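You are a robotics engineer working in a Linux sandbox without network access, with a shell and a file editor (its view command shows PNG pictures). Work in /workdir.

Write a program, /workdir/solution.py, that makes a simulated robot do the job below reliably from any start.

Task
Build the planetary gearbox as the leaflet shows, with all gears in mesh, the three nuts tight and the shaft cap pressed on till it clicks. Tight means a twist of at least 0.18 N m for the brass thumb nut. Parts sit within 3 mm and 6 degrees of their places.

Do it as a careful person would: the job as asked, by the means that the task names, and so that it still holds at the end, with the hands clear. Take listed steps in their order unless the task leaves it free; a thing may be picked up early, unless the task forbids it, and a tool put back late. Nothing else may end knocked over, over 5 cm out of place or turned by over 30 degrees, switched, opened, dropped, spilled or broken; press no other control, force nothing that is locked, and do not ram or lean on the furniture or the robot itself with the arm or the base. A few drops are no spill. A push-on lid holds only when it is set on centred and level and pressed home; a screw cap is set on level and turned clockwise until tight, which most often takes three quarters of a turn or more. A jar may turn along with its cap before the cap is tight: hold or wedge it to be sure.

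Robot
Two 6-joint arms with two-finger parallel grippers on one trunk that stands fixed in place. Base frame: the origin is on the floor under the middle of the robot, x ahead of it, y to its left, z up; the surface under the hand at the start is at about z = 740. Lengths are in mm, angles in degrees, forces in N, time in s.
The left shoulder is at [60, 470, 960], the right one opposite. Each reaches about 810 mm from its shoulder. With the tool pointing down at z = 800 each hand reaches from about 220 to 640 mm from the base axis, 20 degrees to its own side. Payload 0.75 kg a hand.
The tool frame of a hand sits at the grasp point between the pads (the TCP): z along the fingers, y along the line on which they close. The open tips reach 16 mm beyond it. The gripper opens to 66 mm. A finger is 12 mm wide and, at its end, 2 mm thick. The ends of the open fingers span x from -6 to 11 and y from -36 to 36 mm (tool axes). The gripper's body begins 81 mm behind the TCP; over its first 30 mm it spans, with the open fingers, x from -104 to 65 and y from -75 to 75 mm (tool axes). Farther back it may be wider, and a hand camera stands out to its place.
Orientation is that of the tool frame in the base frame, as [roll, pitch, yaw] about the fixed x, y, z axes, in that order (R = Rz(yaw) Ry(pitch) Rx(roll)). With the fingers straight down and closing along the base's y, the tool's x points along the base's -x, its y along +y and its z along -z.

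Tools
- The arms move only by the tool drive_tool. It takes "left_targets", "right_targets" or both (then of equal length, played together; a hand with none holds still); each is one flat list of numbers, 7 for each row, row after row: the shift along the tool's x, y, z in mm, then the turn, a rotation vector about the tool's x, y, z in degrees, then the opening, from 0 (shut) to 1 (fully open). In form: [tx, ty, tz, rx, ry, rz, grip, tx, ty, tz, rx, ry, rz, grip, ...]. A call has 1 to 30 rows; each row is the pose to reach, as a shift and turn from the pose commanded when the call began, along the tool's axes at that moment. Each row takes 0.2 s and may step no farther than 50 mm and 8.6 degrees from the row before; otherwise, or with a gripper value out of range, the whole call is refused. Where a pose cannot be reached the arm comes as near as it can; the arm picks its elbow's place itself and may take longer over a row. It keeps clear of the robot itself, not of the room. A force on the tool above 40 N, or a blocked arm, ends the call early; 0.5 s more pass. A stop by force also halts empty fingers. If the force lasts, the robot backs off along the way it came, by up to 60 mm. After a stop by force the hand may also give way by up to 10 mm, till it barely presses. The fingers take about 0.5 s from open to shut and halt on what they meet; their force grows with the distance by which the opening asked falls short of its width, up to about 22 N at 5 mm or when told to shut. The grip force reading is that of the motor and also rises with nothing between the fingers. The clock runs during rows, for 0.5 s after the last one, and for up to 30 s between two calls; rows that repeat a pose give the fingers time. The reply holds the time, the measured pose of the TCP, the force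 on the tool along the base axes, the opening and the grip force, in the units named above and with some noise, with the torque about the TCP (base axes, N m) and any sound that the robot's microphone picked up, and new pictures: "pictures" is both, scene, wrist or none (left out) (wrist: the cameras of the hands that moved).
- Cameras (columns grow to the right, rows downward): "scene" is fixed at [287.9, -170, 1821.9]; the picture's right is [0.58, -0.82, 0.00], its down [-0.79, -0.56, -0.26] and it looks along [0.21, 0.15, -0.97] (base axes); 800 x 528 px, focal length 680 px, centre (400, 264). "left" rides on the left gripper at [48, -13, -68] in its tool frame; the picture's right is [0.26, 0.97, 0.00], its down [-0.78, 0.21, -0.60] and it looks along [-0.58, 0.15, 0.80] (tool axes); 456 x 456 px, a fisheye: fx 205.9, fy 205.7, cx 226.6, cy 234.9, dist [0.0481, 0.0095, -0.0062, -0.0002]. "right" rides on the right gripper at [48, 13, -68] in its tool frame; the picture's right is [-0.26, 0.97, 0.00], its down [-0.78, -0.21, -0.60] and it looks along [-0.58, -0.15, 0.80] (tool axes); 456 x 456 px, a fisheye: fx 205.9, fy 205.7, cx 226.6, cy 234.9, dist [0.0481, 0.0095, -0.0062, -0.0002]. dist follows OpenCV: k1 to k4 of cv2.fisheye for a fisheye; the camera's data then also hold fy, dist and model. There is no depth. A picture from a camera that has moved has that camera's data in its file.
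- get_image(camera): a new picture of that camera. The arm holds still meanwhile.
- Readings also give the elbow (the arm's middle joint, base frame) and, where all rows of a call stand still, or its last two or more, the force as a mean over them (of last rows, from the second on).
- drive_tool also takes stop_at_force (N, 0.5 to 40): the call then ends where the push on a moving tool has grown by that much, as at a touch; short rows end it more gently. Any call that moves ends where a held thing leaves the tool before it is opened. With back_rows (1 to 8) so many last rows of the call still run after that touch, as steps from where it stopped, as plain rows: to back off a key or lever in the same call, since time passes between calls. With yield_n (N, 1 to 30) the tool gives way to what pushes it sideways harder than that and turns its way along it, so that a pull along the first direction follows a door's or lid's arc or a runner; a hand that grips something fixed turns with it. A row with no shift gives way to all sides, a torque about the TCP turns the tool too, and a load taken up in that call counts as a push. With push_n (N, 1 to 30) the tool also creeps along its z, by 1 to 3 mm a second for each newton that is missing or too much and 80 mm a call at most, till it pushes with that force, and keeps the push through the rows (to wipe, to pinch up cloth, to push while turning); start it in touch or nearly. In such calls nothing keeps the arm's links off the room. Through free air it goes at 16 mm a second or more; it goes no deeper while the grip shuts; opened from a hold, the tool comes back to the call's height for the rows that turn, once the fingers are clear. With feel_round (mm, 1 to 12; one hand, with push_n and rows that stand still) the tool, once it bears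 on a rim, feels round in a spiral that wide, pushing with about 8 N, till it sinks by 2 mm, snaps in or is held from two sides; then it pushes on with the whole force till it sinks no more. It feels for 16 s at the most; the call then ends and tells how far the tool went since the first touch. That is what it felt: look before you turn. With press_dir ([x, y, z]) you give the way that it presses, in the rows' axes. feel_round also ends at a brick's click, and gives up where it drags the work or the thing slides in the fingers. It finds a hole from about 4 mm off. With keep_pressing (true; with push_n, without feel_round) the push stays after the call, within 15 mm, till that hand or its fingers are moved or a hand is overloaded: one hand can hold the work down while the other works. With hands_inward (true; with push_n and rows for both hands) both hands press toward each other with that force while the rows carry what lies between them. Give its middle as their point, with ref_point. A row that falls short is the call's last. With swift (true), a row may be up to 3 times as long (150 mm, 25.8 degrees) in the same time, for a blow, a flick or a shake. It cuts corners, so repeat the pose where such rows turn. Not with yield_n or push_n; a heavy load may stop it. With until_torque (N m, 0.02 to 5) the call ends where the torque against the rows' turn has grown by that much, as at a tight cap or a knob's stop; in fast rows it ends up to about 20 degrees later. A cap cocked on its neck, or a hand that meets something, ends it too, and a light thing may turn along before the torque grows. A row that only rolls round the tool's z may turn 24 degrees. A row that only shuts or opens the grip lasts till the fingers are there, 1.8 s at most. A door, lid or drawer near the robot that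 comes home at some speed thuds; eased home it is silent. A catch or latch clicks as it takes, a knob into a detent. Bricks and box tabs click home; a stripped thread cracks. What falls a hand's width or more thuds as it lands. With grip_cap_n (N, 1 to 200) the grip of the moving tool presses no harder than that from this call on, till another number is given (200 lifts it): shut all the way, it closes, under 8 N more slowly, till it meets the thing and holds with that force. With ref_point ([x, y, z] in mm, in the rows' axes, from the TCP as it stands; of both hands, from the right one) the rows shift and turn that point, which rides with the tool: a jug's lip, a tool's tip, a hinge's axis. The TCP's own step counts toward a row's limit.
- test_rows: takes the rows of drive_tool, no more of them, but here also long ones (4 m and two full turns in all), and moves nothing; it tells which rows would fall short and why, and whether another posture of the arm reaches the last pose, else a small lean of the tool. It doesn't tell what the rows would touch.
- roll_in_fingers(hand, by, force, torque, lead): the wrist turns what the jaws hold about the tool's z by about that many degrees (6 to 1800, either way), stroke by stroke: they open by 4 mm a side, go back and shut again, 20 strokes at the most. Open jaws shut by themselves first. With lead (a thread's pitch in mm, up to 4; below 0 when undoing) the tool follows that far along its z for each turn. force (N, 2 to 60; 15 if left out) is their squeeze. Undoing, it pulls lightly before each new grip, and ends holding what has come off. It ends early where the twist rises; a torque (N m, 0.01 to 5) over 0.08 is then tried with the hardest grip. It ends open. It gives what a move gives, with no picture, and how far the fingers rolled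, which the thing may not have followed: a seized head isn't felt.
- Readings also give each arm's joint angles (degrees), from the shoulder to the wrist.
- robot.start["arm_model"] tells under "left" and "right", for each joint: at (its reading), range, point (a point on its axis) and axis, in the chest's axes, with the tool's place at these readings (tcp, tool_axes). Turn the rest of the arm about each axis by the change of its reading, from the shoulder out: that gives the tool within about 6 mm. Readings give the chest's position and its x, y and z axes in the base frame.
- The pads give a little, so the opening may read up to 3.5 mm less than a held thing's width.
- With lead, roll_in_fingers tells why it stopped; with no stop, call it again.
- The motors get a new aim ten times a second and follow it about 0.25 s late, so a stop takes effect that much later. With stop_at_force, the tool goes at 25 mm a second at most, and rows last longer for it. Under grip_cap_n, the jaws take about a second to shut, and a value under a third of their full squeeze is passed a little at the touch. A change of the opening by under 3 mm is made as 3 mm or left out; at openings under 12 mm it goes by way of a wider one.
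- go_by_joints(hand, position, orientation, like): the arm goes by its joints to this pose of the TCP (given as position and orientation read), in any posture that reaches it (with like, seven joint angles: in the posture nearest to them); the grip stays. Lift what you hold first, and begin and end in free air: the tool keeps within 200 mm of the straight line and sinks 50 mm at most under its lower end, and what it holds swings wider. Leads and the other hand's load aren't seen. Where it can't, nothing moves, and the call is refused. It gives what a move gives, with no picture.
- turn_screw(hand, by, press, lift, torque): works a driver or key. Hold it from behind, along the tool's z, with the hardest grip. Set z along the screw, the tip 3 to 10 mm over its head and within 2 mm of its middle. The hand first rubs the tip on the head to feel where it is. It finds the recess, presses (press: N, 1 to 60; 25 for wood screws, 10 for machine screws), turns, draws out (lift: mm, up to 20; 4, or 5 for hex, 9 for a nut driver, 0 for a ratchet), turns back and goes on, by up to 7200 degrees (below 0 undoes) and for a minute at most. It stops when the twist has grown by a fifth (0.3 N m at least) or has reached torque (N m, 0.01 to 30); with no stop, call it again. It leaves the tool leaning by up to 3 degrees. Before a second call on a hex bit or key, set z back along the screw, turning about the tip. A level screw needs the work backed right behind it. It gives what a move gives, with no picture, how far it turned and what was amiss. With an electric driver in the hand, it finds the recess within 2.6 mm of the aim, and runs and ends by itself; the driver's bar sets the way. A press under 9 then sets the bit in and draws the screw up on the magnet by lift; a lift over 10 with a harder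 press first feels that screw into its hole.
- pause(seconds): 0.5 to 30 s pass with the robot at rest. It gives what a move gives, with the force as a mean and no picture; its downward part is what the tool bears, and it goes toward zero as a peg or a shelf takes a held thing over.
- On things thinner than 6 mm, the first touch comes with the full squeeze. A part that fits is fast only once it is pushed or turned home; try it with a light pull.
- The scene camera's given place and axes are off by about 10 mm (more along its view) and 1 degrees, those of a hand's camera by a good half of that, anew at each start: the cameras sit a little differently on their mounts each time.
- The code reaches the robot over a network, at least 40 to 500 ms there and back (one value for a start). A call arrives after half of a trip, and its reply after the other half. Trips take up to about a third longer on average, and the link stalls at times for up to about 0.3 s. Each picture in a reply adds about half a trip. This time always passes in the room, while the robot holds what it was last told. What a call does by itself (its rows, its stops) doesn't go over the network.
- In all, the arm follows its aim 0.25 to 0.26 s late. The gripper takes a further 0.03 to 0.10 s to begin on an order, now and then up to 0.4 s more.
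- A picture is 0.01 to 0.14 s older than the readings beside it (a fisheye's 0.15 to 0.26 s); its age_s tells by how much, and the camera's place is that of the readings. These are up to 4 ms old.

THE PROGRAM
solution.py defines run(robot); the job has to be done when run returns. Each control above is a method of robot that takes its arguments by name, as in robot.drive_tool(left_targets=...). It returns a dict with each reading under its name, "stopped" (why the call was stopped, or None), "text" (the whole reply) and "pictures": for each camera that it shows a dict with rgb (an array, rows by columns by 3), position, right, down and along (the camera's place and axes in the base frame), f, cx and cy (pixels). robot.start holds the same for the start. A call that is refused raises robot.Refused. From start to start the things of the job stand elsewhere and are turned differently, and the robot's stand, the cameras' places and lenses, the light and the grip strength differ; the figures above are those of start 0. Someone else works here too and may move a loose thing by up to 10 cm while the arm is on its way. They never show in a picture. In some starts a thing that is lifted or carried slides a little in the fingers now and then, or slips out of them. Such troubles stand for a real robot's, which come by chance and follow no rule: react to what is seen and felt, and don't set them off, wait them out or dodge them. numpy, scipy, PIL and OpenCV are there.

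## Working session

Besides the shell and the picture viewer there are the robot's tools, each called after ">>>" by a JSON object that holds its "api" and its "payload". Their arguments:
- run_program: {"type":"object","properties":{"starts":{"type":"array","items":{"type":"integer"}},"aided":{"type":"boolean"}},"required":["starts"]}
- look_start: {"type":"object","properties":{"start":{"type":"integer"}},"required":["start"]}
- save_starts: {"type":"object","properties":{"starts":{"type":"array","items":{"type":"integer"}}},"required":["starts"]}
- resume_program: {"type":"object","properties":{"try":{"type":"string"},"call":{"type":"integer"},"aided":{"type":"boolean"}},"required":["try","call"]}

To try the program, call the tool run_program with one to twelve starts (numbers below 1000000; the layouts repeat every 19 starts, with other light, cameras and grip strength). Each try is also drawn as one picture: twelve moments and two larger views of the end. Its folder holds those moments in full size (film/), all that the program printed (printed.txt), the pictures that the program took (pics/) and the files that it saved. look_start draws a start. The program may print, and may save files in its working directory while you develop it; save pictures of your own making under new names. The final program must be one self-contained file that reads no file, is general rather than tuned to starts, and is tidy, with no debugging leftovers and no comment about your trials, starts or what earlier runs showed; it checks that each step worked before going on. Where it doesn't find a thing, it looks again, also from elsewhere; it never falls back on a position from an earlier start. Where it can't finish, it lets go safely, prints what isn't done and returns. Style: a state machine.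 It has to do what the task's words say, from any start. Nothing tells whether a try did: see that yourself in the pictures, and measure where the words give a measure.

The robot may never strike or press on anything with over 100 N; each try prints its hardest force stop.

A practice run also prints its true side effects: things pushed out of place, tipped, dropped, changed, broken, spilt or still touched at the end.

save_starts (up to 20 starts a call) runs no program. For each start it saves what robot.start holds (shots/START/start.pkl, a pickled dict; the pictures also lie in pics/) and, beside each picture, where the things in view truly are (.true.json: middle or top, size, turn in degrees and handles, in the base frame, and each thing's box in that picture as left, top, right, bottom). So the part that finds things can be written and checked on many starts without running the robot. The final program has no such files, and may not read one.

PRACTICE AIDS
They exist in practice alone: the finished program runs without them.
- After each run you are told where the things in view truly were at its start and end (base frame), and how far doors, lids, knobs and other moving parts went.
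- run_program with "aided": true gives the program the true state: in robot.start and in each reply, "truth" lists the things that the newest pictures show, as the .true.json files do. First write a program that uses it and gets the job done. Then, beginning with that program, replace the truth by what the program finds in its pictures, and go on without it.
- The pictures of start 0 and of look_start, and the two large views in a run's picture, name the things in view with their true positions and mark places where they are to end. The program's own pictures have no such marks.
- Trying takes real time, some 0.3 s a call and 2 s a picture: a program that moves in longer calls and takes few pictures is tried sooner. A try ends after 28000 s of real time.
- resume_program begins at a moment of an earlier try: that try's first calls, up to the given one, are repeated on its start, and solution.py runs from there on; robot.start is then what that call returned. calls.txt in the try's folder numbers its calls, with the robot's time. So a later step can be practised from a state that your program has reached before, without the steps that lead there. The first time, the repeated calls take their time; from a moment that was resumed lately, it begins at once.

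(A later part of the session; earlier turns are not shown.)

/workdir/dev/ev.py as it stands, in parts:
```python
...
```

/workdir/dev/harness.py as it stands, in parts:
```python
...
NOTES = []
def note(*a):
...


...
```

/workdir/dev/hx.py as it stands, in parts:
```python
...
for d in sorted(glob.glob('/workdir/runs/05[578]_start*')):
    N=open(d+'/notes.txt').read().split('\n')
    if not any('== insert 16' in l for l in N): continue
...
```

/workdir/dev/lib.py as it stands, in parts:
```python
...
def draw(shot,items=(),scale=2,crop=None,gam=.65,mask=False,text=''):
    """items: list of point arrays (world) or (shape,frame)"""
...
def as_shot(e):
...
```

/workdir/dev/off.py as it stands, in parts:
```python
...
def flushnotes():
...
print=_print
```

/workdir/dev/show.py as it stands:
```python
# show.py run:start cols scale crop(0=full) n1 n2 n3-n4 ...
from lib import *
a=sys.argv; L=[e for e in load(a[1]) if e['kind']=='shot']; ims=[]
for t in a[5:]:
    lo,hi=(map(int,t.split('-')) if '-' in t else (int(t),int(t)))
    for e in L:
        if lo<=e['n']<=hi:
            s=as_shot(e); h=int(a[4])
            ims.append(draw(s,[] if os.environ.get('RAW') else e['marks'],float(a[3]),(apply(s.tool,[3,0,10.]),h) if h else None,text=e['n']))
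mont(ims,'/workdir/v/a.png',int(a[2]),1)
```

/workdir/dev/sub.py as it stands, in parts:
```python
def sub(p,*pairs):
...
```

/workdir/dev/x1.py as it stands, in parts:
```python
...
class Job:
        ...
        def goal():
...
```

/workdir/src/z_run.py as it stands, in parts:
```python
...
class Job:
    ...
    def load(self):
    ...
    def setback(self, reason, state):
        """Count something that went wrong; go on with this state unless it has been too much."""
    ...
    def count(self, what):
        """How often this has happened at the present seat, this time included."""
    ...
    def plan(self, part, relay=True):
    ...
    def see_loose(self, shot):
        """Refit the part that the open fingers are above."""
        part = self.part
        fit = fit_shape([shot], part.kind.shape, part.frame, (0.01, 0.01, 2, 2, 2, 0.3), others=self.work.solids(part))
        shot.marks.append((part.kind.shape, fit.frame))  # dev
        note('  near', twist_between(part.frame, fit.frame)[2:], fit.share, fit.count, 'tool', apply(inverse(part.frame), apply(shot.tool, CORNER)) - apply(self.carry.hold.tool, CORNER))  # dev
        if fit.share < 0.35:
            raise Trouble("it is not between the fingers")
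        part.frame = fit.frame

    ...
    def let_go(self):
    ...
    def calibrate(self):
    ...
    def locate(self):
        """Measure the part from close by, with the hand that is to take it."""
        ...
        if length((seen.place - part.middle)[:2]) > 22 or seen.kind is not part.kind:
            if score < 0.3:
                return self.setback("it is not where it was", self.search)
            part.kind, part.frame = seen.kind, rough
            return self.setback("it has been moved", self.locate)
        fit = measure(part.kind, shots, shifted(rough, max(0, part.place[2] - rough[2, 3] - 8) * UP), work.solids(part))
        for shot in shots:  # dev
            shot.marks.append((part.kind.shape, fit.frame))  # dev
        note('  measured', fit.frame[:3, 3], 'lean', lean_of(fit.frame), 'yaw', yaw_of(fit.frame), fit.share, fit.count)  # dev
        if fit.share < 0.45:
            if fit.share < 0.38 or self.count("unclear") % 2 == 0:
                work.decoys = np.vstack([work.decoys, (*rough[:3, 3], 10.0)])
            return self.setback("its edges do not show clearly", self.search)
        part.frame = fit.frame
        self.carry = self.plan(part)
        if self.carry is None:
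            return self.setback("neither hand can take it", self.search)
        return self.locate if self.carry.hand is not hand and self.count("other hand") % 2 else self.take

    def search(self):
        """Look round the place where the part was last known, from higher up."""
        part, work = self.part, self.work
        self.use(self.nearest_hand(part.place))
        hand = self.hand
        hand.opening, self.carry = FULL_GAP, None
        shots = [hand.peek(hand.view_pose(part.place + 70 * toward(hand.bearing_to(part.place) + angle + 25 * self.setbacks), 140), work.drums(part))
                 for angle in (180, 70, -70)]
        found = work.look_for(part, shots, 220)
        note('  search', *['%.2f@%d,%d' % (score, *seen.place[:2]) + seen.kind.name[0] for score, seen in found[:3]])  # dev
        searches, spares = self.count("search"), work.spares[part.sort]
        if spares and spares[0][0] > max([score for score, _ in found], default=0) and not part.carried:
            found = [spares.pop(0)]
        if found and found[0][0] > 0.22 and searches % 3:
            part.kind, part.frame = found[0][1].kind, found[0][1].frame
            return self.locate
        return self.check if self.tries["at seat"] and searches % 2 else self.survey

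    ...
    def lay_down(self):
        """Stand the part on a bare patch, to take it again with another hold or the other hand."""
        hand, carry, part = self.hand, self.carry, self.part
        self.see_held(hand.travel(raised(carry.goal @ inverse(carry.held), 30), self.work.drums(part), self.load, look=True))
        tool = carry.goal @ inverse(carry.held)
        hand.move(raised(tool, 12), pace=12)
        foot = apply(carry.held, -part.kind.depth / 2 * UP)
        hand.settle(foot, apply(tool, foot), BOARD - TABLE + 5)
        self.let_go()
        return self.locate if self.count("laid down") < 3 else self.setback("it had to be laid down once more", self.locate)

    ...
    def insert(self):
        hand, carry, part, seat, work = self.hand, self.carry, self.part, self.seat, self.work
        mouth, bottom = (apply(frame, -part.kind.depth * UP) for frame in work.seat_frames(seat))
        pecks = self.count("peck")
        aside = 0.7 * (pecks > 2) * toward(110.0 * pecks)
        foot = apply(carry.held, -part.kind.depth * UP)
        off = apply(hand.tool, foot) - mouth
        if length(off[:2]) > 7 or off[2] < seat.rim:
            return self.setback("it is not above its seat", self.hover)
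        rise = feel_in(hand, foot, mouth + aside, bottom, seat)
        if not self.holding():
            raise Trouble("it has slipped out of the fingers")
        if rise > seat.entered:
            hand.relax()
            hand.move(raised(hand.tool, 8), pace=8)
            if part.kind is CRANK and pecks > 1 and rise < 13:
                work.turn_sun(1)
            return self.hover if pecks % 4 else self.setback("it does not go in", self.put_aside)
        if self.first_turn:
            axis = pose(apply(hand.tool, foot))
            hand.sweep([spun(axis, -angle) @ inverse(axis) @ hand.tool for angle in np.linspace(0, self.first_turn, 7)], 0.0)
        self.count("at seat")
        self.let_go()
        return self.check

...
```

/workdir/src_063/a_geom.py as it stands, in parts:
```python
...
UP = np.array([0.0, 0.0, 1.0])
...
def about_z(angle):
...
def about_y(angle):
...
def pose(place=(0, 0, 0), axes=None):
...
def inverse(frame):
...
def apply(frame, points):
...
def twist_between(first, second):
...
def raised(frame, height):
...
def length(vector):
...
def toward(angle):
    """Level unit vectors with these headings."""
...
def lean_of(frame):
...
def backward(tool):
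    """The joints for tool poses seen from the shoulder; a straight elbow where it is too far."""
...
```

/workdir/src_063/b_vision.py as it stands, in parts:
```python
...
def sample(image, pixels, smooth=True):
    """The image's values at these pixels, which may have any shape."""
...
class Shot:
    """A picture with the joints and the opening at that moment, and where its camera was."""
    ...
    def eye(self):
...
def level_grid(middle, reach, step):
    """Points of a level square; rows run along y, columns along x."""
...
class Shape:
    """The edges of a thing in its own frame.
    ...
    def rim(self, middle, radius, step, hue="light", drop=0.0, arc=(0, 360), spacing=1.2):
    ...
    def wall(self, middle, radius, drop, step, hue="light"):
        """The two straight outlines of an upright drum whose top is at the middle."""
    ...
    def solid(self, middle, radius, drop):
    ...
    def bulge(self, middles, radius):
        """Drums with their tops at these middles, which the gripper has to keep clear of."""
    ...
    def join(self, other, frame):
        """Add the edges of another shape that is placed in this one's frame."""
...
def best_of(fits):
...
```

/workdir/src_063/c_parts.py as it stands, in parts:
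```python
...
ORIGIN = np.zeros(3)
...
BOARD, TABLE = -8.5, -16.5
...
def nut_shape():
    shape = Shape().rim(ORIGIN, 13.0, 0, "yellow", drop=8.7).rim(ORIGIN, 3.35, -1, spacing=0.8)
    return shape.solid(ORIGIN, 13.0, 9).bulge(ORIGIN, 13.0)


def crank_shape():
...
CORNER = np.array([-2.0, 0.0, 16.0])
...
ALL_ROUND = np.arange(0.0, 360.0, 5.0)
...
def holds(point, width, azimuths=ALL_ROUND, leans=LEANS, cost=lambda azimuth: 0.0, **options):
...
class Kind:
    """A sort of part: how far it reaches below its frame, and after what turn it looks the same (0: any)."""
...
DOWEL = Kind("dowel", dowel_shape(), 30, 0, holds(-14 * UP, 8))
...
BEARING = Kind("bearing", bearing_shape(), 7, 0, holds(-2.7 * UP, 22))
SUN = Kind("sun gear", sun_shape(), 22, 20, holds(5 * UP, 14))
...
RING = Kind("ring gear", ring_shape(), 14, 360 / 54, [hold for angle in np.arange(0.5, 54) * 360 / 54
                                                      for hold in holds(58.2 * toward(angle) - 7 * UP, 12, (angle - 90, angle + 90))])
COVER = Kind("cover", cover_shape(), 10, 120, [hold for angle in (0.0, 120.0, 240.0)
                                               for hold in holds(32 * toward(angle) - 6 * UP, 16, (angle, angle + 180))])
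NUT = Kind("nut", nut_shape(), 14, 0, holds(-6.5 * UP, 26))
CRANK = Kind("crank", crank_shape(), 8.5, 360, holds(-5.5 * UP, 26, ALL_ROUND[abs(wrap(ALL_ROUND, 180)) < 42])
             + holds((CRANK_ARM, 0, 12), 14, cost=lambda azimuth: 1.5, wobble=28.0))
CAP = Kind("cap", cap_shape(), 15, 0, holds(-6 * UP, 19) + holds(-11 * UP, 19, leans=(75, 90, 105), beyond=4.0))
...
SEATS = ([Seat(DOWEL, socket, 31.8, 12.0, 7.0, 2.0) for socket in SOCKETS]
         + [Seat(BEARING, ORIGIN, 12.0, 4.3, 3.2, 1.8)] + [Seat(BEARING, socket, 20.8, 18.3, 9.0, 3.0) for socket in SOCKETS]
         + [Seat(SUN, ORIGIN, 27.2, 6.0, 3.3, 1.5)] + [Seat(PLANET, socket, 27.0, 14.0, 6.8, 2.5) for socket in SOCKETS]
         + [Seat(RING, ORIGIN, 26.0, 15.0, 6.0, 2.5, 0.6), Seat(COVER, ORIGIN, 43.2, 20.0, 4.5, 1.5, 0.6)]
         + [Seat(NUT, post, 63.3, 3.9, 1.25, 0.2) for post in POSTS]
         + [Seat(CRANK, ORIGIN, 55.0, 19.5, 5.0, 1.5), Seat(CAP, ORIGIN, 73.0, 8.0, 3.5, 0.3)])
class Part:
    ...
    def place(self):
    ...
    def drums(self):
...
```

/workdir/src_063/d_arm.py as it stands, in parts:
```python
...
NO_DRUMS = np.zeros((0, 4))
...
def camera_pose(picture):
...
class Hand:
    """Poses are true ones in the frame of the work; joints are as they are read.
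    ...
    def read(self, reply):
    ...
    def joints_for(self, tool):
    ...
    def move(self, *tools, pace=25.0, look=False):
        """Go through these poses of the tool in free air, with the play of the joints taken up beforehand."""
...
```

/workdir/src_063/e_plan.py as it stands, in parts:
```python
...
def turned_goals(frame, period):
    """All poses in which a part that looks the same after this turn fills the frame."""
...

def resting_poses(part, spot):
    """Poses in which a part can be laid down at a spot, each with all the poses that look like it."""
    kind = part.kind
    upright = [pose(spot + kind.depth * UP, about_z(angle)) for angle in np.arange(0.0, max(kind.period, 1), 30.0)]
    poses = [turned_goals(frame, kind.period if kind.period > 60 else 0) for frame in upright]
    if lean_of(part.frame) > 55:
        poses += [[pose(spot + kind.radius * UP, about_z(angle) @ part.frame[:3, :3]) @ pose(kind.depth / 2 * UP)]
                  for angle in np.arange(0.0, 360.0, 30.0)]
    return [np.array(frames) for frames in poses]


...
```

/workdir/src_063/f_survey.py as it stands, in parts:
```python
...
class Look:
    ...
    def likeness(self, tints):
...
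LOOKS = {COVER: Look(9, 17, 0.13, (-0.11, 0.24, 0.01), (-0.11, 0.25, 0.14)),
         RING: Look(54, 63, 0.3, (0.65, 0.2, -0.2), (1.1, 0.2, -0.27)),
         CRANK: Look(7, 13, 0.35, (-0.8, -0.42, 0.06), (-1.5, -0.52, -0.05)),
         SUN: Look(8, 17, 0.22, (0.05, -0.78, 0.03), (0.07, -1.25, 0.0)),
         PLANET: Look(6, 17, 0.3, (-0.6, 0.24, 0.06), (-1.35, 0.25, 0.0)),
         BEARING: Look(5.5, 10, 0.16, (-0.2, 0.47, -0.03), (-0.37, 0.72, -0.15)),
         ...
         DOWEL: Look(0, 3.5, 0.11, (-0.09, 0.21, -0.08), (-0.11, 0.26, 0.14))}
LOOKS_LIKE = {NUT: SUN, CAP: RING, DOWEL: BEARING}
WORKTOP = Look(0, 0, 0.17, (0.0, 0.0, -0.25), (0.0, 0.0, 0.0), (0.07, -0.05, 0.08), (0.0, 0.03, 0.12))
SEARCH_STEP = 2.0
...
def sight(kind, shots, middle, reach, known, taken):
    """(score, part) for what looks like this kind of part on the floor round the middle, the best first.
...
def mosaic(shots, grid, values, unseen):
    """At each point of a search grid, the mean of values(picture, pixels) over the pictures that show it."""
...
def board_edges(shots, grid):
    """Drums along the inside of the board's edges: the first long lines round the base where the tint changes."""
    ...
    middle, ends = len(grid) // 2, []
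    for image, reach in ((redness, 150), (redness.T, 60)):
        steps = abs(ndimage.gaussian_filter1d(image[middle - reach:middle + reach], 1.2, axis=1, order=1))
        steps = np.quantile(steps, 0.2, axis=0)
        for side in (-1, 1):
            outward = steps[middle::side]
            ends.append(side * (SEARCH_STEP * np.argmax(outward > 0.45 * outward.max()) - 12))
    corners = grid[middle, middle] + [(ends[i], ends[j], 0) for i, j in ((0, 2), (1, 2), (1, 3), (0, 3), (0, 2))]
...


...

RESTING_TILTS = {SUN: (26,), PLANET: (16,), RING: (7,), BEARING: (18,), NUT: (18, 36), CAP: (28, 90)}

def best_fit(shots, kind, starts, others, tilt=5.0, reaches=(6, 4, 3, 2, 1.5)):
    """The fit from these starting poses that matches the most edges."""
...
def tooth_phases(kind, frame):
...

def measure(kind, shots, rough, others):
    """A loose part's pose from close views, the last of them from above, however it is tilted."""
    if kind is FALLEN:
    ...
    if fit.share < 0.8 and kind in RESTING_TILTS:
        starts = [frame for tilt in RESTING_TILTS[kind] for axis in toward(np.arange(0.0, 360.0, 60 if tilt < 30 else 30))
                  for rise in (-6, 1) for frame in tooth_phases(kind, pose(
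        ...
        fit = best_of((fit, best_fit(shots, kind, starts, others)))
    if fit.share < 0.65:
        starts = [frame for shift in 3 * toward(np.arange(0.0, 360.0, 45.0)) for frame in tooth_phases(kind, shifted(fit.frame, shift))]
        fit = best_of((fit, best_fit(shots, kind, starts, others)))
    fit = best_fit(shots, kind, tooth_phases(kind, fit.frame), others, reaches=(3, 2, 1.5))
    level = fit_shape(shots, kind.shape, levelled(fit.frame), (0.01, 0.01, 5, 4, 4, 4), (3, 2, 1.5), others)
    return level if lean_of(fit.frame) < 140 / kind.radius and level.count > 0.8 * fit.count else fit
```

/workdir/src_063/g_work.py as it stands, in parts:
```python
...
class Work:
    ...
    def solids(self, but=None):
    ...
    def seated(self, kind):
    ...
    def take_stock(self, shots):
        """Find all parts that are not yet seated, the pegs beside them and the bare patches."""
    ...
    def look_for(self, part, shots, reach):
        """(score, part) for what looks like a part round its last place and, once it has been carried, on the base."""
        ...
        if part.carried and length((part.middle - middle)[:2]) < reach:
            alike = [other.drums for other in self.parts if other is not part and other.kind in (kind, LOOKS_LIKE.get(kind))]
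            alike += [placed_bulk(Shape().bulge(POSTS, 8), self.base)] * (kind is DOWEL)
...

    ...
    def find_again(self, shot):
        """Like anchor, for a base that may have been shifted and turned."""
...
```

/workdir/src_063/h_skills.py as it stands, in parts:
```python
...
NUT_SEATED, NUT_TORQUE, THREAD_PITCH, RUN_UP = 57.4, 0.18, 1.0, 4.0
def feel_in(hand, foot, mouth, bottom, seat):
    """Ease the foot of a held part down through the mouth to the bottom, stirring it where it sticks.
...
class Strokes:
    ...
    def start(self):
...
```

```bash
cd /workdir && mv dev/mont.py dev/mo.py && grep -n "mont(" dev/show.py dev/ev.py | head -3; cat > dev/mont.py <<'E'
import cv2,numpy as np
def mont(ims,cols,path='/workdir/v/a.png'):
    ims=list(ims); h=max(i.shape[0] for i in ims); w=max(i.shape[1] for i in ims)
    ims=[np.pad(i,((0,h-i.shape[0]),(0,w-i.shape[1]),(0,0))) for i in ims]
    while len(ims)%cols: ims.append(ims[0]*0)
    cv2.imwrite(path,np.vstack([np.hstack(ims[i:i+cols]) for i in range(0,len(ims),cols)]))
E
cat > dev/rp.py <<'E'
# offline replay of a clean run's pictures
exec(open('/workdir/dev/off.py').read())
import json
class Rep:
    def __init__(self,d):
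        self.d='/workdir/runs/'+d+'/pics/'
        self.names={int(os.path.basename(f).split('_')[0]):os.path.basename(f)[:-4] for f in glob.glob(self.d+'*.png')}
        st=pickle.load(open('/workdir/shots/0/start.pkl','rb'))
        class R: start=st
        self.hands={s:Hand(R,s) for s in ('left','right')}
        self.hands['left'].partner,self.hands['right'].partner=self.hands['right'],self.hands['left']
        cache='/tmp/rep_%s.pkl'%d
        if os.path.exists(cache):
            for s,v in pickle.load(open(cache,'rb')).items():
                h=self.hands[s]; h.shoulder,h.offsets,h.mount=v
            return
        for s,h in self.hands.items():
            ns=iter(sorted(n for n in self.names if n and self.names[n].endswith(s)))
            h.move=lambda *a,h=h,ns=ns,**k: self.shot(next(ns),h.opening)
            h.shot=lambda h=h,ns=ns: self.shot(next(ns),h.opening)
            calibrate(h,0); del h.move,h.shot
        pickle.dump({s:(h.shoulder,h.offsets,h.mount) for s,h in self.hands.items()},open(cache,'wb')); NOTES.clear()
    def shot(self,n,gap=66):
        name=self.names[n]; p=json.load(open(self.d+name+'.json')); h=self.hands[name.split('_')[1]]
        p['rgb']=cv2.imread(self.d+name+'.png')[...,::-1]
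        s=h.locate(Shot(p['rgb'],h.lens,backward(inverse(h.given_shoulder)@camera_pose(p)@inverse(h.given_mount)),gap)); s.marks=[]; s.n=n
        return s
    def shots(self,lo,hi,gap=66): return [self.shot(n,gap) for n in sorted(self.names) if lo<=n<=hi]
def built(work,steps,shot=None):
    for seat in SEATS[:steps]:
        p=Part(seat.kind,pose(seat.place+seat.top*UP,about_z(60*(seat.kind is COVER)))); 
        if seat.kind is NUT: p.frame[2,3]=NUT_SEATED
        p.seat=seat; work.parts.append(p)
    if shot: print('base found',work.find_again(shot),twist_between(np.eye(4),work.base)); NOTES.clear()
E
cat > /tmp/t1.py <<'E'
exec(open('/workdir/dev/rp.py').read())
R=Rep('063_start1020'); w=Work(); built(w,13,R.shot(674))
sv=R.shots(700,718); print(len(sv))
t=time.time(); w.take_stock(sv); flushnotes(); print(time.time()-t, [(round(s,2),p.place.round()) for s,p in w.spares[NUT]])
w.parts=[p for p in w.parts if p.seat or p.kind is not NUT or p.place[1]<-150]
p=Part(NUT,pose((-70,-40,5.5))); p.carried=True; w.parts.append(p)
for a,b in ((674,676),(685,687),(697,699)):
    print([(round(s,2),q.place.round()) for s,q in w.look_for(p,R.shots(a,b),220)][:7])
for n in (683,691,694,723,726,735,738): print(n,apply(R.shot(n).tool,CORNER))
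E
python3 /tmp/t1.py
```

```text
dev/show.py:10:mont(ims,'/workdir/v/a.png',int(a[2]),1)
base found True [-0.01 -0.12 -1.82  1.42 -1.34  0.24]
18
   0 crank
   0 cap
   0 nut 0.23@-124,412 0.23@-120,318 0.21@-124,366
2.7010514736175537 []
[(np.float64(0.31), array([-47.,   1.,  41.])), (np.float64(0.3), array([-47.,  -9.,  57.])), (np.float64(0.28), array([-39.,  15.,  14.])), (np.float64(0.25), array([39., 61., 41.])), (np.float64(0.25), array([29., 47., 57.])), (np.float64(0.24), array([21., 37., 41.])), (np.float64(0.17), array([31., 41., 14.]))]
[(np.float64(0.36), array([-71.,   1.,  41.])), (np.float64(0.32), array([ 27., -49.,  41.])), (np.float64(0.31), array([-65.,  -1.,  57.])), (np.float64(0.3), array([31., 31., 14.])), (np.float64(0.29), array([23., 37., 41.])), (np.float64(0.29), array([ 19., -41.,  57.])), (np.float64(0.27), array([19., 39., 57.]))]
[(np.float64(0.37), array([-71.,   1.,  41.])), (np.float64(0.33), array([ 23., -41.,  14.])), (np.float64(0.32), array([ 35., -65.,  41.])), (np.float64(0.3), array([-65.,   1.,  57.])), (np.float64(0.3), array([-43.,  -3.,  14.])), (np.float64(0.3), array([-41.,   3.,  41.])), (np.float64(0.3), array([ 21., -41.,  57.]))]
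683 [-42.21  -3.75  61.06]
691 [-65.63  -3.66  62.96]
694 [-44.93 -12.13  47.51]
723 [-115.21  312.69   32.55]
726 [-56.68 350.97 125.47]
735 [-122.89  162.64  109.34]
738 [  5.   172.19 108.54]
```

```bash
cd /workdir && cat > dev/mont.py <<'E'
import cv2,numpy as np
def mont(ims,path,cols,scale=1):
    ims=list(ims); h=max(i.shape[0] for i in ims); w=max(i.shape[1] for i in ims)
    ims=[np.pad(i,((0,h-i.shape[0]),(0,w-i.shape[1]),(0,0))) for i in ims]
    while len(ims)%cols: ims.append(ims[0]*0)
    cv2.imwrite(path,np.vstack([np.hstack(ims[i:i+cols]) for i in range(0,len(ims),cols)]))
E
cat > /tmp/t1.py <<'E'
exec(open('/workdir/dev/rp.py').read())
R=Rep('063_start1020'); w=Work(); built(w,13,R.shot(674))
sv=R.shots(700,718); print([s.n for s in sv]); print([apply(s.tool,CORNER).round() for s in sv])
w.take_stock(sv); flushnotes(); print(w.edges[:,:2].min(0),w.edges[:,:2].max(0))
for k in (NUT,CRANK,CAP):
  known=np.vstack([w.drums()])
  print(k.name,[(round(float(s),2),q.place.round()[:2]) for s,q in sight(k,sv,w.middle,540,known,known)])
g=w.grid
im=np.dstack([mosaic(sv,g,lambda s,p:sample(np.ascontiguousarray(s.rgb[...,c]),p),0) for c in (2,1,0)])
cv2.imwrite('/workdir/v/a.png',cv2.resize(np.uint8(np.clip(im,0,255)),None,fx=1.5,fy=1.5))
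E
python3 /tmp/t1.py
```

```text
base found True [-0.01 -0.12 -1.82  1.42 -1.34  0.24]
[700, 701, 702, 703, 704, 705, 706, 707, 708, 710, 711, 712, 713, 714, 715, 716, 717, 718]
[array([-26., 100., 108.]), array([-157.,  102.,  113.]), array([-150.,  271.,  111.]), array([-129.,  444.,  111.]), array([ -5., 464., 111.]), array([-21., 282., 112.]), array([105., 446., 109.]), array([ 97., 266., 111.]), array([ 83., 107., 107.]), array([-30., -10., 114.]), array([-156.,   -8.,  109.]), array([-157., -176.,  111.]), array([-135., -355.,  111.]), array([ -12., -374.,  113.]), array([ -24., -189.,  112.]), array([  98., -353.,  110.]), array([  90., -176.,  109.]), array([ 79., -24., 111.])]
   0 crank
   0 cap
   0 nut 0.23@-124,412 0.23@-120,318 0.21@-124,366
[-124.58   10.66] [163.42 424.66]
nut [(0.67, array([ -89., -215.])), (0.54, array([-167., -281.])), (0.3, array([-63., -91.])), (0.17, array([-163., -525.])), (0.17, array([-251., -287.])), (0.16, array([-291.,  385.])), (0.16, array([-291.,  527.])), (0.16, array([-253., -229.]))]
crank [(0.47, array([ 109., -151.])), (0.19, array([ 109., -187.]))]
cap [(0.62, array([-111., -397.]))]
```

View /workdir/v/a.png

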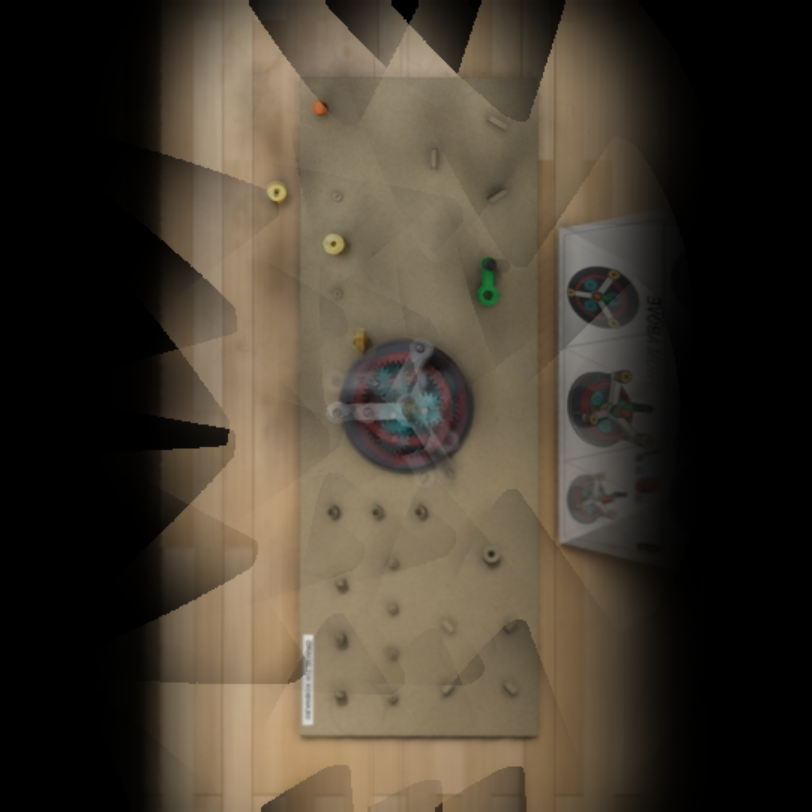

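```bash
cd /workdir && python3 - <<'E'
exec(open('dev/sub.py').read())
sub('src/f_survey.py',
"""    for image, reach in ((redness, 150), (redness.T, 60)):""","""    for image, reach, least in ((redness, 150, 40), (redness.T, 60, 100)):""",
"""            outward = steps[middle::side]
            ends.append(side * (SEARCH_STEP * np.argmax(outward > 0.45 * outward.max()) - 12))""",
"""            outward = steps[middle::side][least:]
            ends.append(side * (SEARCH_STEP * (least + np.argmax(outward > 0.45 * outward.max())) - 12))""",
"LOOKS_LIKE = {NUT: SUN, CAP: RING, DOWEL: BEARING}","LOOKS_LIKE = {NUT: (SUN, COVER), CAP: (RING,), DOWEL: (BEARING,)}",
"NUT: (18, 36), CAP","NUT: (18, 36, 90), CAP")
sub('src/g_work.py',"other.kind in (kind, LOOKS_LIKE.get(kind))]","other.kind in (kind, *LOOKS_LIKE.get(kind, ()))]")
sub('src/c_parts.py',
"""    shape = Shape().rim(ORIGIN, 13.0, 0, "yellow", drop=8.7).rim(ORIGIN, 3.35, -1, spacing=0.8)
    return shape.solid(ORIGIN, 13.0, 9).bulge(ORIGIN, 13.0)
""",
"""    shape = Shape().rim(ORIGIN, 13.0, 0, "yellow", drop=8.7).rim(ORIGIN, 3.35, -1, spacing=0.8)
    shape.wall(ORIGIN, 13.0, 8.7, 0, "yellow").rim(-14 * UP, 6.8, 0, "yellow").rim(-14 * UP, 3.35, -1, spacing=0.8)
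    return shape.solid(ORIGIN, 13.0, 9).solid(-8 * UP, 6.8, 6).bulge(ORIGIN, 13.0)
""")
E
cat > /tmp/t1.py <<'E'
exec(open('/workdir/dev/rp.py').read())
R=Rep('063_start1020'); w=Work(); built(w,13,R.shot(674))
sv=R.shots(700,718)
w.take_stock(sv); flushnotes(); print(w.edges[:,:2].min(0),w.edges[:,:2].max(0))
w.parts=[p for p in w.parts if p.seat or p.kind is not NUT or p.place[1]<-150]
p=Part(NUT,pose((-70,-40,5.5))); p.carried=True; w.parts.append(p)
for a,b in ((674,676),(685,687),(697,699),(689,691),(692,694)):
    print([(round(float(s),2),q.place.round().tolist()) for s,q in w.look_for(p,R.shots(a,b),220)][:4])
ims=[]
for a,b in ((674,676),(681,683),(689,691),(692,694)):
    S=R.shots(a,b); t=time.time(); f=measure(NUT,S,pose((-62,-89,5.5)),w.solids(p)); print(f.frame[:3,3],f.frame[:3,2],lean_of(f.frame),f.share,f.count,time.time()-t)
    ims+=[draw(s,[(NUT.shape,f.frame,w.solids(p))],4,(f.frame[:3,3],26),1) for s in S]
R=Rep('063_start1019')
FLIP=pose(-14*UP,about_y(180))
for a,b in ((1188,1190),(1204,1206),(1207,1209),(1237,1239),(1267,1269)):
    S=R.shots(a,b)
    if a<1230:
        c=sight(NUT,S,np.array([-150,-400,BOARD]),130,NO_DRUMS,NO_DRUMS)[0][1].frame
    else: c=pose(apply(S[-1].tool,CORNER)*(1,1,0)+57*UP); c=sight(NUT,S,c[:3,3]-14*UP,30,NO_DRUMS,NO_DRUMS)[0][1].frame
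    f=measure(NUT,S,c,[]); g=best_fit(S,NUT,[raised(f.frame,r)@FLIP for r in (0,5)],[])
    for x in (f,g): print(a,x.frame[:3,3],round(lean_of(x.frame)),round(x.share,2),x.count)
    ims+=[draw(s,[(NUT.shape,g.frame)],4,(f.frame[:3,3],26),1) for s in S]
mont(ims,'/workdir/v/a.png',6)
E
python3 /tmp/t1.py
```

```text
base found True [-0.01 -0.12 -1.82  1.42 -1.34  0.24]
   0 crank 0.47@109,-151 0.19@109,-187
   0 cap 0.62@-110,-397
   0 nut 0.67@-88,-215 0.54@-166,-281 0.30@-62,-91 0.23@-124,412
[-124.58 -423.34] [163.42 424.66]
[(0.19, [-62.0, -92.0, 6.0]), (0.18, [-29.0, 13.0, 14.0]), (0.17, [-47.0, -13.0, 57.0]), (0.08, [43.0, 81.0, 14.0])]
[(0.25, [-62.0, -92.0, 6.0]), (0.22, [-57.0, -73.0, 41.0]), (0.17, [33.0, 27.0, 14.0]), (0.16, [-57.0, -71.0, 57.0])]
[(0.29, [-62.0, -92.0, 6.0]), (0.19, [-53.0, -53.0, 57.0]), (0.13, [-37.0, -13.0, 14.0]), (0.12, [17.0, -59.0, 57.0])]
[(0.3, [-62.0, -94.0, 6.0]), (0.25, [-65.0, -63.0, 41.0]), (0.22, [-65.0, -51.0, 57.0]), (0.2, [43.0, 19.0, 14.0])]
[(0.31, [-64.0, -92.0, 6.0]), (0.26, [-59.0, -59.0, 41.0]), (0.22, [-61.0, -45.0, 57.0]), (0.19, [-43.0, -13.0, 14.0])]
[-63.12 -94.73   1.05] [-0.18 -0.95  0.25] 75.75253093829032 0.32448377581120946 110 2.4560136795043945
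[-51.46 -82.51   6.54] [1.   0.09 0.02] 88.57215575618885 0.6112759643916914 206 2.6292896270751953
[-64.65 -89.62   9.24] [-1.    0.   -0.05] 93.04017712527465 0.3956639566395664 146 2.553774833679199
[-64.34 -87.35   3.3 ] [-0.99 -0.14  0.11] 83.95316516863389 0.37026239067055394 127 2.584439754486084
1188 [-157.06 -398.75   -3.52] 0 0.93 230
1188 [-157.02 -398.69  -12.26] 179 0.57 188
1204 [-157.12 -360.07   -7.53] 0 0.81 241
1204 [-157.38 -359.94  -16.71] 179 0.76 305
1207 [-158.38 -359.94   -7.45] 0 0.78 190
1207 [-158.4  -359.76  -16.48] 178 0.78 255
1237 [ 31.32 -58.67  53.87] 0 0.81 183
1237 [ 31.47 -58.33  44.88] 176 0.83 253
1267 [ 30.96 -58.67  53.78] 0 0.83 194
1267 [ 31.05 -58.38  44.7 ] 177 0.81 253
```

View /workdir/v/a.png

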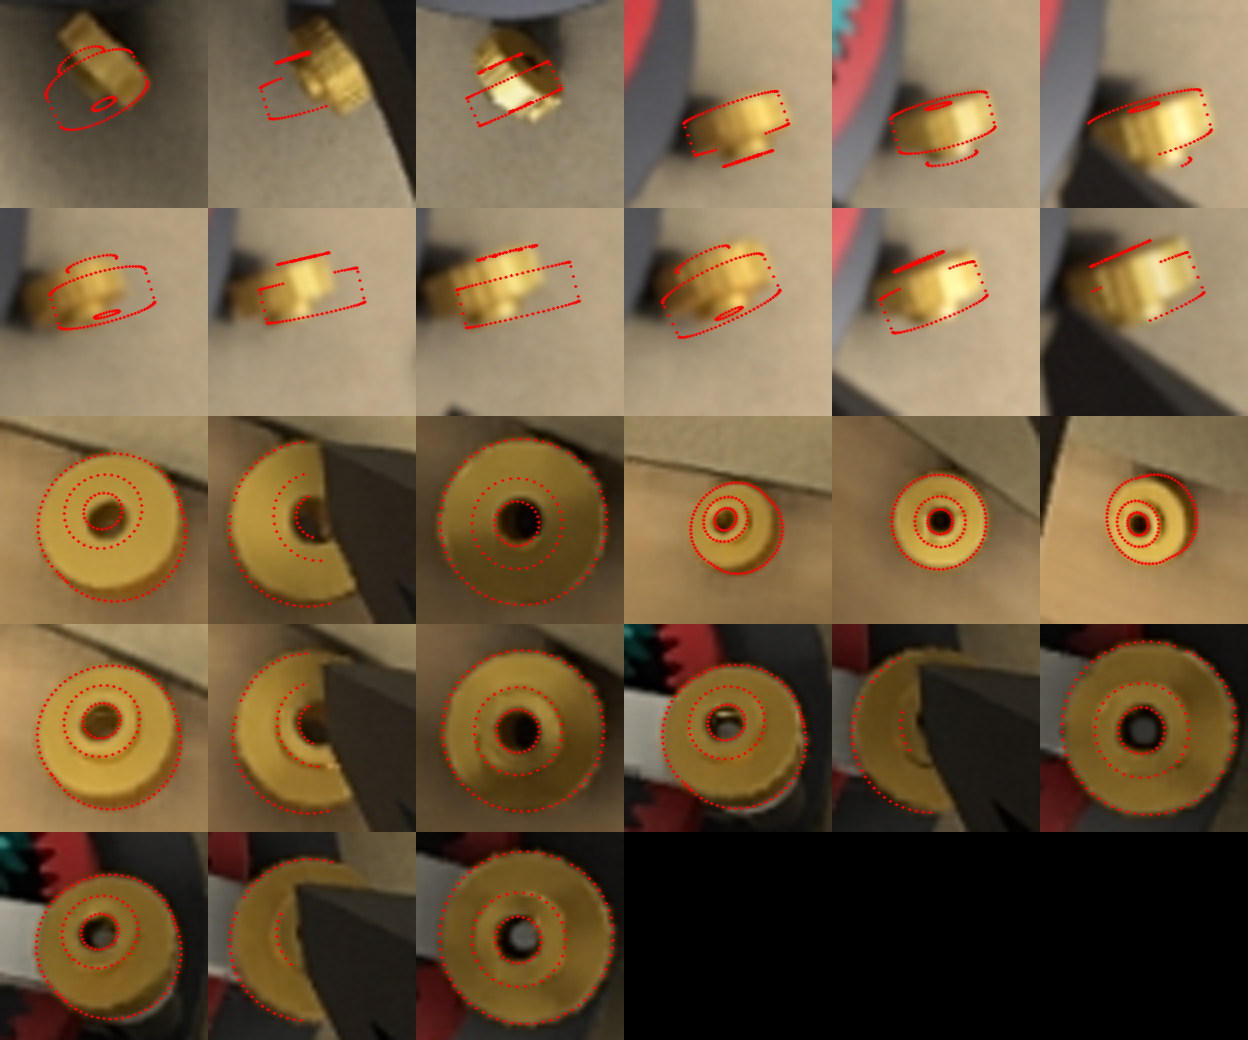

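```bash
cd /workdir && python3 - <<'E'
exec(open('dev/sub.py').read())
sub('src/f_survey.py',
"NUT: (18, 36, 90), CAP: (28, 90)}","NUT: (18, 36), CAP: (28,)}",
'''def measure(kind, shots, rough, others):''',
'''def on_its_side(kind, middle, angle):
    """The frame of a round part that lies round this middle, with its top toward the angle."""
    return pose(middle, about_z(angle) @ about_y(90)) @ pose(0.4 * kind.depth * UP)


def patch_middle(kind, shots, place):
    """The middle of the patch of a part's colour next to a place."""
    grid = level_grid(place, 20, SEARCH_STEP)
    patch = mosaic(shots, grid, lambda shot, pixels: LOOKS[kind].likeness(sample(shot.tint, pixels)), 0.0) ** 2
    return np.average(grid.reshape(-1, 3), 0, patch.ravel() + 1e-6)


def measure(kind, shots, rough, others):''',
'''    if fit.share < 0.65:
        starts = [frame for shift''','''    if fit.share < 0.8 and kind in (NUT, CAP):
        middles = [patch_middle(kind, shots, rough[:3, 3] + (kind.radius - kind.depth + rise) * ray) for rise in (-7, 0)]
        fit = best_of((fit, best_fit(shots, kind, [on_its_side(kind, middle, angle) for middle in middles for angle in ALL_ROUND[::4]], others)))
    if fit.share < 0.65:
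        starts = [frame for shift''',
'''    fit = best_fit(shots, kind, tooth_phases(kind, fit.frame), others, reaches=(3, 2, 1.5))
''','''    if kind is NUT:
        over = best_fit(shots, kind, [fit.frame @ pose(-depth * UP, about_y(180)) for depth in (8.7, 14)], others)
        note('  over', lean_of(fit.frame), fit.share, fit.count, lean_of(over.frame), over.share, over.count)  # dev
        fit = over if over.count > fit.count * (1.15 if lean_of(fit.frame) < 55 else 1.0) else fit
    fit = best_fit(shots, kind, tooth_phases(kind, fit.frame), others, reaches=(3, 2, 1.5))
''',
"for tilt in RESTING_TILTS[kind] for axis in toward(np.arange(0.0, 360.0, 60 if tilt < 30 else 30))","for tilt in RESTING_TILTS[kind] for axis in toward(np.arange(0.0, 360.0, 60 if tilt < 30 else 30))")
sub('src/e_plan.py',
'''        poses += [[pose(spot + kind.radius * UP, about_z(angle) @ part.frame[:3, :3]) @ pose(kind.depth / 2 * UP)]
                  for angle in np.arange(0.0, 360.0, 30.0)]
    return [np.array(frames) for frames in poses]
''','''        poses += [turned_goals(on_its_side(kind, spot + kind.radius * UP, angle), 0) for angle in np.arange(0.0, 360.0, 30.0)]
    return poses
''',
'''def resting_poses(part, spot):''','''def on_its_side(kind, middle, angle):
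    """The frame of a round part that lies round this middle, with its top toward the angle."""
    return pose(middle, about_z(angle) @ about_y(90)) @ pose(0.4 * kind.depth * UP)


def resting_poses(part, spot):''')
sub('src/f_survey.py','''def on_its_side(kind, middle, angle):
    """The frame of a round part that lies round this middle, with its top toward the angle."""
    return pose(middle, about_z(angle) @ about_y(90)) @ pose(0.4 * kind.depth * UP)


''','')
sub('src/c_parts.py',
'''NUT = Kind("nut", nut_shape(), 14, 0, holds(-6.5 * UP, 26))''',
'''NUT = Kind("nut", nut_shape(), 14, 0, holds(-6.5 * UP, 26) + holds(-3.3 * UP, 26, leans=(-133, -136, -139), beyond=-1.0, wobble=np.inf)
           + holds(-5 * UP, 26, leans=(112, 127), beyond=3.0, wobble=np.inf) + holds(-3.7 * UP, 26, leans=(-53, -68), beyond=-3.0, wobble=np.inf))''',
'rim(-14 * UP, 6.8, 0, "yellow")','rim(-14 * UP, 6.4, 0, "yellow")','solid(-8 * UP, 6.8, 6)','solid(-8 * UP, 6.4, 6)')
sub('src/z_run.py',
'''        rise = feel_in(hand, foot, mouth + aside, bottom, seat)
''','''        self.count("at seat")
        rise = feel_in(hand, foot, mouth + aside, bottom, seat)
''',
'''        self.count("at seat")
        self.let_go()
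''','''        self.let_go()
''',
'''            hand.move(raised(hand.tool, 8), pace=8)
            if part.kind is CRANK''','''            hand.move(raised(hand.tool, 8), pace=8)
            if part.kind is CRANK''',
'''        if fit.share < 0.45:
            if fit.share < 0.38 or self.count("unclear") % 2 == 0:
                work.decoys = np.vstack([work.decoys, (*rough[:3, 3], 10.0)])
            return self.setback("its edges do not show clearly", self.search)
''','''        built_in = any(length(fit.frame[:3, 3] - other.place) < 2 * other.kind.radius - 1 for other in work.seated(part.kind))
        if fit.share < 0.45 or built_in:
            if fit.share < 0.38 or built_in or self.count("unclear") % 2 == 0:
                work.decoys = np.vstack([work.decoys, (*rough[:3, 3], 10.0)])
            return self.setback("what lies there does not look like it", self.search)
''',
'''found[0][0] > 0.22 and searches''','''found[0][0] > (0.16 if part.carried else 0.22) and searches''',
'''(0.01, 0.01, 2, 2, 2, 0.3), others=self.work.solids(part))''','''(0.01, 0.01, 2, 2, 2, 0.3), others=self.work.solids(part),
                        pivot=pose(axes=part.frame[:3, :3].T))''')
E
cat > /tmp/t1.py <<'E'
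exec(open('/workdir/dev/rp.py').read())
R=Rep('063_start1020'); w=Work(); built(w,13,R.shot(674))
sv=R.shots(700,718)
w.take_stock(sv); flushnotes()
p=w.parts[-1]
ims=[]
for a,b in ((674,676),(681,683),(689,691),(692,694)):
    S=R.shots(a,b); t=time.time(); f=measure(NUT,S,pose((-62,-92,5.5)),w.solids(p)); print(f.frame[:3,3],f.frame[:3,2],lean_of(f.frame),f.share,f.count,time.time()-t); flushnotes()
    ims+=[draw(s,[(NUT.shape,f.frame,w.solids(p))],4,(f.frame[:3,3],26),1) for s in S]
mont(ims,'/workdir/v/a.png',6)
job=Job.__new__(Job); job.work=w; job.hands=list(R.hands.values()); job.step=13
def chain(p):
    for k in range(4):
        t=time.time(); c=job.plan(p)
        if c is None: print('none'); break
        print('  ',c.hand.side,round(c.cost,1),c.relay,'hold',c.hold.lean,'goal',c.goal[:3,3].round(),c.goal[:3,2].round(1),c.hand.joints_for(p.frame@c.hold.tool).round(),c.hand.joints_for(c.goal@c.hold.tool).round(),round(time.time()-t,1),'s')
        if not c.relay: break
        p.frame=c.goal
p.frame=f.frame; chain(p)
for fr in (pose((-158,-360,TABLE),about_y(180)),pose((-60,-150,BOARD),about_y(180)),pose((60,150,BOARD),about_y(180)),on_its_side(NUT,(120,-60,BOARD+13),0),on_its_side(NUT,(-200,100,TABLE+13),90)):
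    print(fr[:3,3],fr[:3,2]); p.frame=fr; chain(p)
E
python3 /tmp/t1.py
```

```text
base found True [-0.01 -0.12 -1.82  1.42 -1.34  0.24]
   0 crank 0.47@109,-151 0.19@109,-187
   0 cap 0.62@-110,-397
   0 nut 0.67@-88,-215 0.54@-166,-281 0.30@-62,-91 0.23@-124,412
[-50.62 -85.42   4.19] [1.   0.07 0.06] 86.29487917883888 0.7531645569620253 238 2.653818368911743
   0   over 86.4 0.77 243 87.58 0.59 177
[-51.59 -82.51   6.64] [0.99 0.1  0.01] 89.58364305215596 0.6295180722891566 209 2.926236629486084
   0   over 89.56 0.64 213 93.01 0.38 134
[-50.91 -86.64   1.17] [ 1.    0.05 -0.01] 90.3183737872354 0.5818181818181818 224 3.0620501041412354
   0   over 90.62 0.62 233 87.76 0.53 201
[-51.77 -83.16   5.21] [0.99 0.1  0.02] 88.93996325569539 0.5637982195845698 190 2.938852310180664
   0   over 88.98 0.57 191 90.85 0.43 152
   right 18.4 True hold 127 goal [-164.  111.   -3.] [0.9 0.5 0. ] [ 53.  43.  92. -62.  27. -81.] [  70.   59.   58.  -38.   38. -116.] 6.7 s
   left 9.6 False hold 47 goal [41. 62. 64.] [-0.  0.  1.] [-32.  52.  76. -41.  78. 133.] [-50.  59.  50.  47.  62.  88.] 0.2 s
[-158.  -360.   -16.5] [ 0.  0. -1.]
   right 29.4 True hold -139 goal [-164.  111.   -3.] [0.9 0.5 0. ] [12. 45. 93. 14. 80. 13.] [ 74.  59.  66. -67.  36.  91.] 5.4 s
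   left 9.5 False hold 44 goal [41. 62. 64.] [-0.  0.  1.] [-31.  53.  77. -45.  78. 137.] [-49.  60.  47.  43.  64.  91.] 0.2 s
[ -60.  -150.    -8.5] [ 0.  0. -1.]
   right 25.6 True hold -136 goal [-173.  -89.   -3.] [-0.9  0.5  0. ] [ 56.  52.  78. -52.  63. -61.] [  35.   55.   72.   44.   76. -139.] 10.9 s
   left 9.7 False hold 47 goal [41. 62. 64.] [-0.  0.  1.] [-69.  51.  78.  59.  30. -92.] [ -31.   44.   81.  -64.   22. -104.] 0.2 s
[ 60.  150.   -8.5] [ 0.  0. -1.]
   left 23.8 True hold -136 goal [-61. 184.   4.] [-0.5 -0.9  0. ] [-42.  55.  70.  53.  47.  79.] [-14.  52.  78. -50.  72. 128.] 7.2 s
   left 9.3 False hold 47 goal [41. 62. 64.] [-0.  0.  1.] [ -49.   53.   73.   38.   76. -129.] [ -31.   44.   81.  -64.   22. -104.] 0.1 s
[125.6 -60.    4.5] [1. 0. 0.]
   right 26.9 True hold 127 goal [-164.  111.   -3.] [0.9 0.5 0. ] [  38.   67.   43.  -19.   31. -124.] [  71.   60.   57.  -38.   39. -116.] 5.0 s
   left 9.5 False hold 44 goal [41. 62. 64.] [-0.  0.  1.] [-31.  54.  76. -44.  80. 135.] [-49.  59.  50.  44.  62.  91.] 0.2 s
[-200.   105.6   -3.5] [0. 1. 0.]
   left 12.0 False hold 47 goal [41. 62. 64.] [-0.  0.  1.] [-36.  34. 120. -93.  36. 131.] [-50.  59.  50.  47.  62.  88.] 4.3 s
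```

View /workdir/v/a.png

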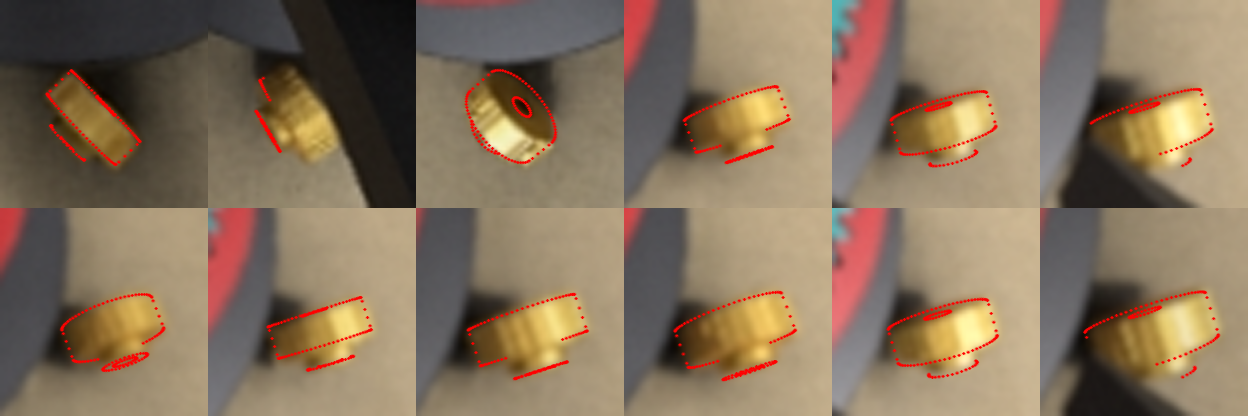

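```bash
cd /workdir && sed -i 's/rim(-14 \* UP, 6.4, 0, "yellow")/rim(-14 * UP, 6.2, 0, "yellow")/; s/solid(-8 \* UP, 6.4, 6)/solid(-8 * UP, 6.2, 6)/' src/c_parts.py && cat > /tmp/t2.py <<'E'
exec(open('/workdir/dev/off.py').read())
import re
runs=sorted(glob.glob('/workdir/runs/061_*'))+['/workdir/runs/057_start62']+sorted(glob.glob('/workdir/runs/058_*'))[:6]
for d in runs[int(sys.argv[1])::2]:
    L=load(d); sh={e['n']:e for e in L if e['kind']=='shot'}; ns=sorted(sh); lines=open(d+'/notes.txt').read().split('\n'); out=[]
    for i,l in enumerate(lines):
        m=re.match(r'\s*(\d+)\s+sighted (nut|cap) \S+ \[(.*)\]',l)
        if m and 'measured' in lines[i+1]:
            n=int(m[1]); k=NUT if m[2]=='nut' else CAP
            S=[as_shot(sh[x]) for x in ns[ns.index(n)-2:ns.index(n)+1]]
            o=re.search(r'measured \[(.*)\] lean (\S+) yaw \S+ (\S+) (\d+)',lines[i+1])
            f=measure(k,S,pose(np.array(m[3].split(),float)),[])
            ov=[x.split() for x in NOTES]; NOTES.clear()
            out.append('%s d%.1f l%d/%d s%.2f/%s r%s'%(m[2][0],length(f.frame[:3,3]-np.array(o[1].split(),float)),lean_of(f.frame),float(o[2]),f.share,o[3],'%.2f'%(int(ov[0][7])/max(1,int(ov[0][4]))) if ov else '-'))
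    print(d[-13:],' | '.join(out),flush=True)
E
(timeout 280 python3 /tmp/t2.py 0 > /tmp/o0 & timeout 280 python3 /tmp/t2.py 1 > /tmp/o1; wait); cat /tmp/o0 /tmp/o1
```

```text
061_start1000 n d0.1 l0/0 s0.88/0.89 r0.89 | n d0.1 l0/0 s0.88/0.9 r0.88 | n d0.1 l0/0 s0.92/0.94 r0.85 | n d0.0 l0/0 s0.92/0.93 r0.86 | c d0.1 l0/0 s0.81/0.83 r-
061_start1002 n d0.0 l0/0 s0.75/0.73 r1.09 | n d0.2 l0/0 s0.95/0.96 r0.90 | n d0.1 l0/0 s0.93/0.94 r0.89 | n d0.0 l0/0 s0.86/0.89 r0.90 | n d0.0 l0/0 s0.92/0.91 r0.85 | n d0.2 l0/0 s0.87/0.88 r0.84 | n d0.0 l0/0 s0.89/0.9 r0.89 | c d0.1 l0/0 s0.91/0.96 r-
061_start1004 n d0.0 l0/0 s0.80/0.82 r0.97 | n d0.0 l0/0 s0.81/0.83 r1.02 | n d0.0 l0/0 s0.91/0.91 r0.83 | n d0.1 l0/0 s0.88/0.89 r0.83 | c d0.2 l0/0 s0.97/0.97 r-
061_start1006 n d0.1 l0/0 s0.71/0.74 r1.02 | n d0.1 l0/0 s0.87/0.91 r0.86 | n d0.0 l11/11 s0.93/0.97 r0.85 | c d0.5 l0/0 s0.69/0.74 r-
061_start1008 n d0.1 l0/0 s0.96/0.98 r0.79 | n d0.1 l0/0 s0.92/0.95 r0.81 | n d0.1 l0/0 s0.85/0.89 r0.83 | n d0.1 l0/0 s0.89/0.91 r0.82 | c d0.1 l0/0 s0.90/0.91 r-
061_start1010 n d0.0 l0/0 s0.75/0.78 r1.02 | n d0.1 l0/0 s0.95/0.94 r0.88 | n d0.1 l0/0 s0.90/0.91 r0.82 | c d0.1 l0/0 s0.89/0.88 r-
s/057_start62 
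/058_start102 
/058_start106 
/058_start111 
061_start1001 n d0.1 l0/0 s0.79/0.81 r0.95 | n d0.1 l0/0 s0.95/0.96 r0.85 | n d0.2 l0/0 s1.00/1.0 r0.92 | c d0.0 l0/0 s0.88/0.86 r-
061_start1003 n d0.1 l0/0 s0.82/0.85 r0.89 | n d0.0 l12/12 s0.96/0.95 r0.87 | n d0.0 l0/0 s0.93/0.93 r0.88 | c d0.0 l0/0 s0.92/0.94 r-
061_start1005 n d0.1 l0/0 s0.91/0.94 r0.88 | n d0.0 l0/0 s0.81/0.84 r0.87 | n d0.0 l14/15 s0.87/0.88 r0.80 | n d0.1 l0/0 s0.94/0.96 r0.83 | c d0.0 l0/0 s0.89/0.87 r-
061_start1007 n d0.1 l0/0 s0.89/0.92 r0.83 | n d0.1 l0/0 s0.97/0.97 r0.86 | n d0.0 l0/0 s0.93/0.94 r0.89 | n d0.1 l0/0 s0.93/0.95 r0.94 | n d0.1 l0/0 s0.68/0.7 r0.94 | c d0.1 l0/0 s0.82/0.87 r-
061_start1009 n d0.1 l0/0 s0.77/0.79 r1.02 | n d0.0 l0/0 s0.86/0.9 r0.88 | n d0.1 l0/0 s0.94/0.93 r0.84 | c d0.0 l0/0 s0.91/0.92 r-
061_start1011 n d0.0 l0/0 s0.89/0.89 r0.92 | n d0.2 l0/0 s0.76/0.74 r0.99 | n d0.1 l0/0 s0.89/0.91 r0.83 | n d0.1 l0/0 s0.92/0.93 r0.89 | c d0.1 l0/0 s0.95/0.95 r-
/058_start100 
/058_start103 
/058_start109 
```

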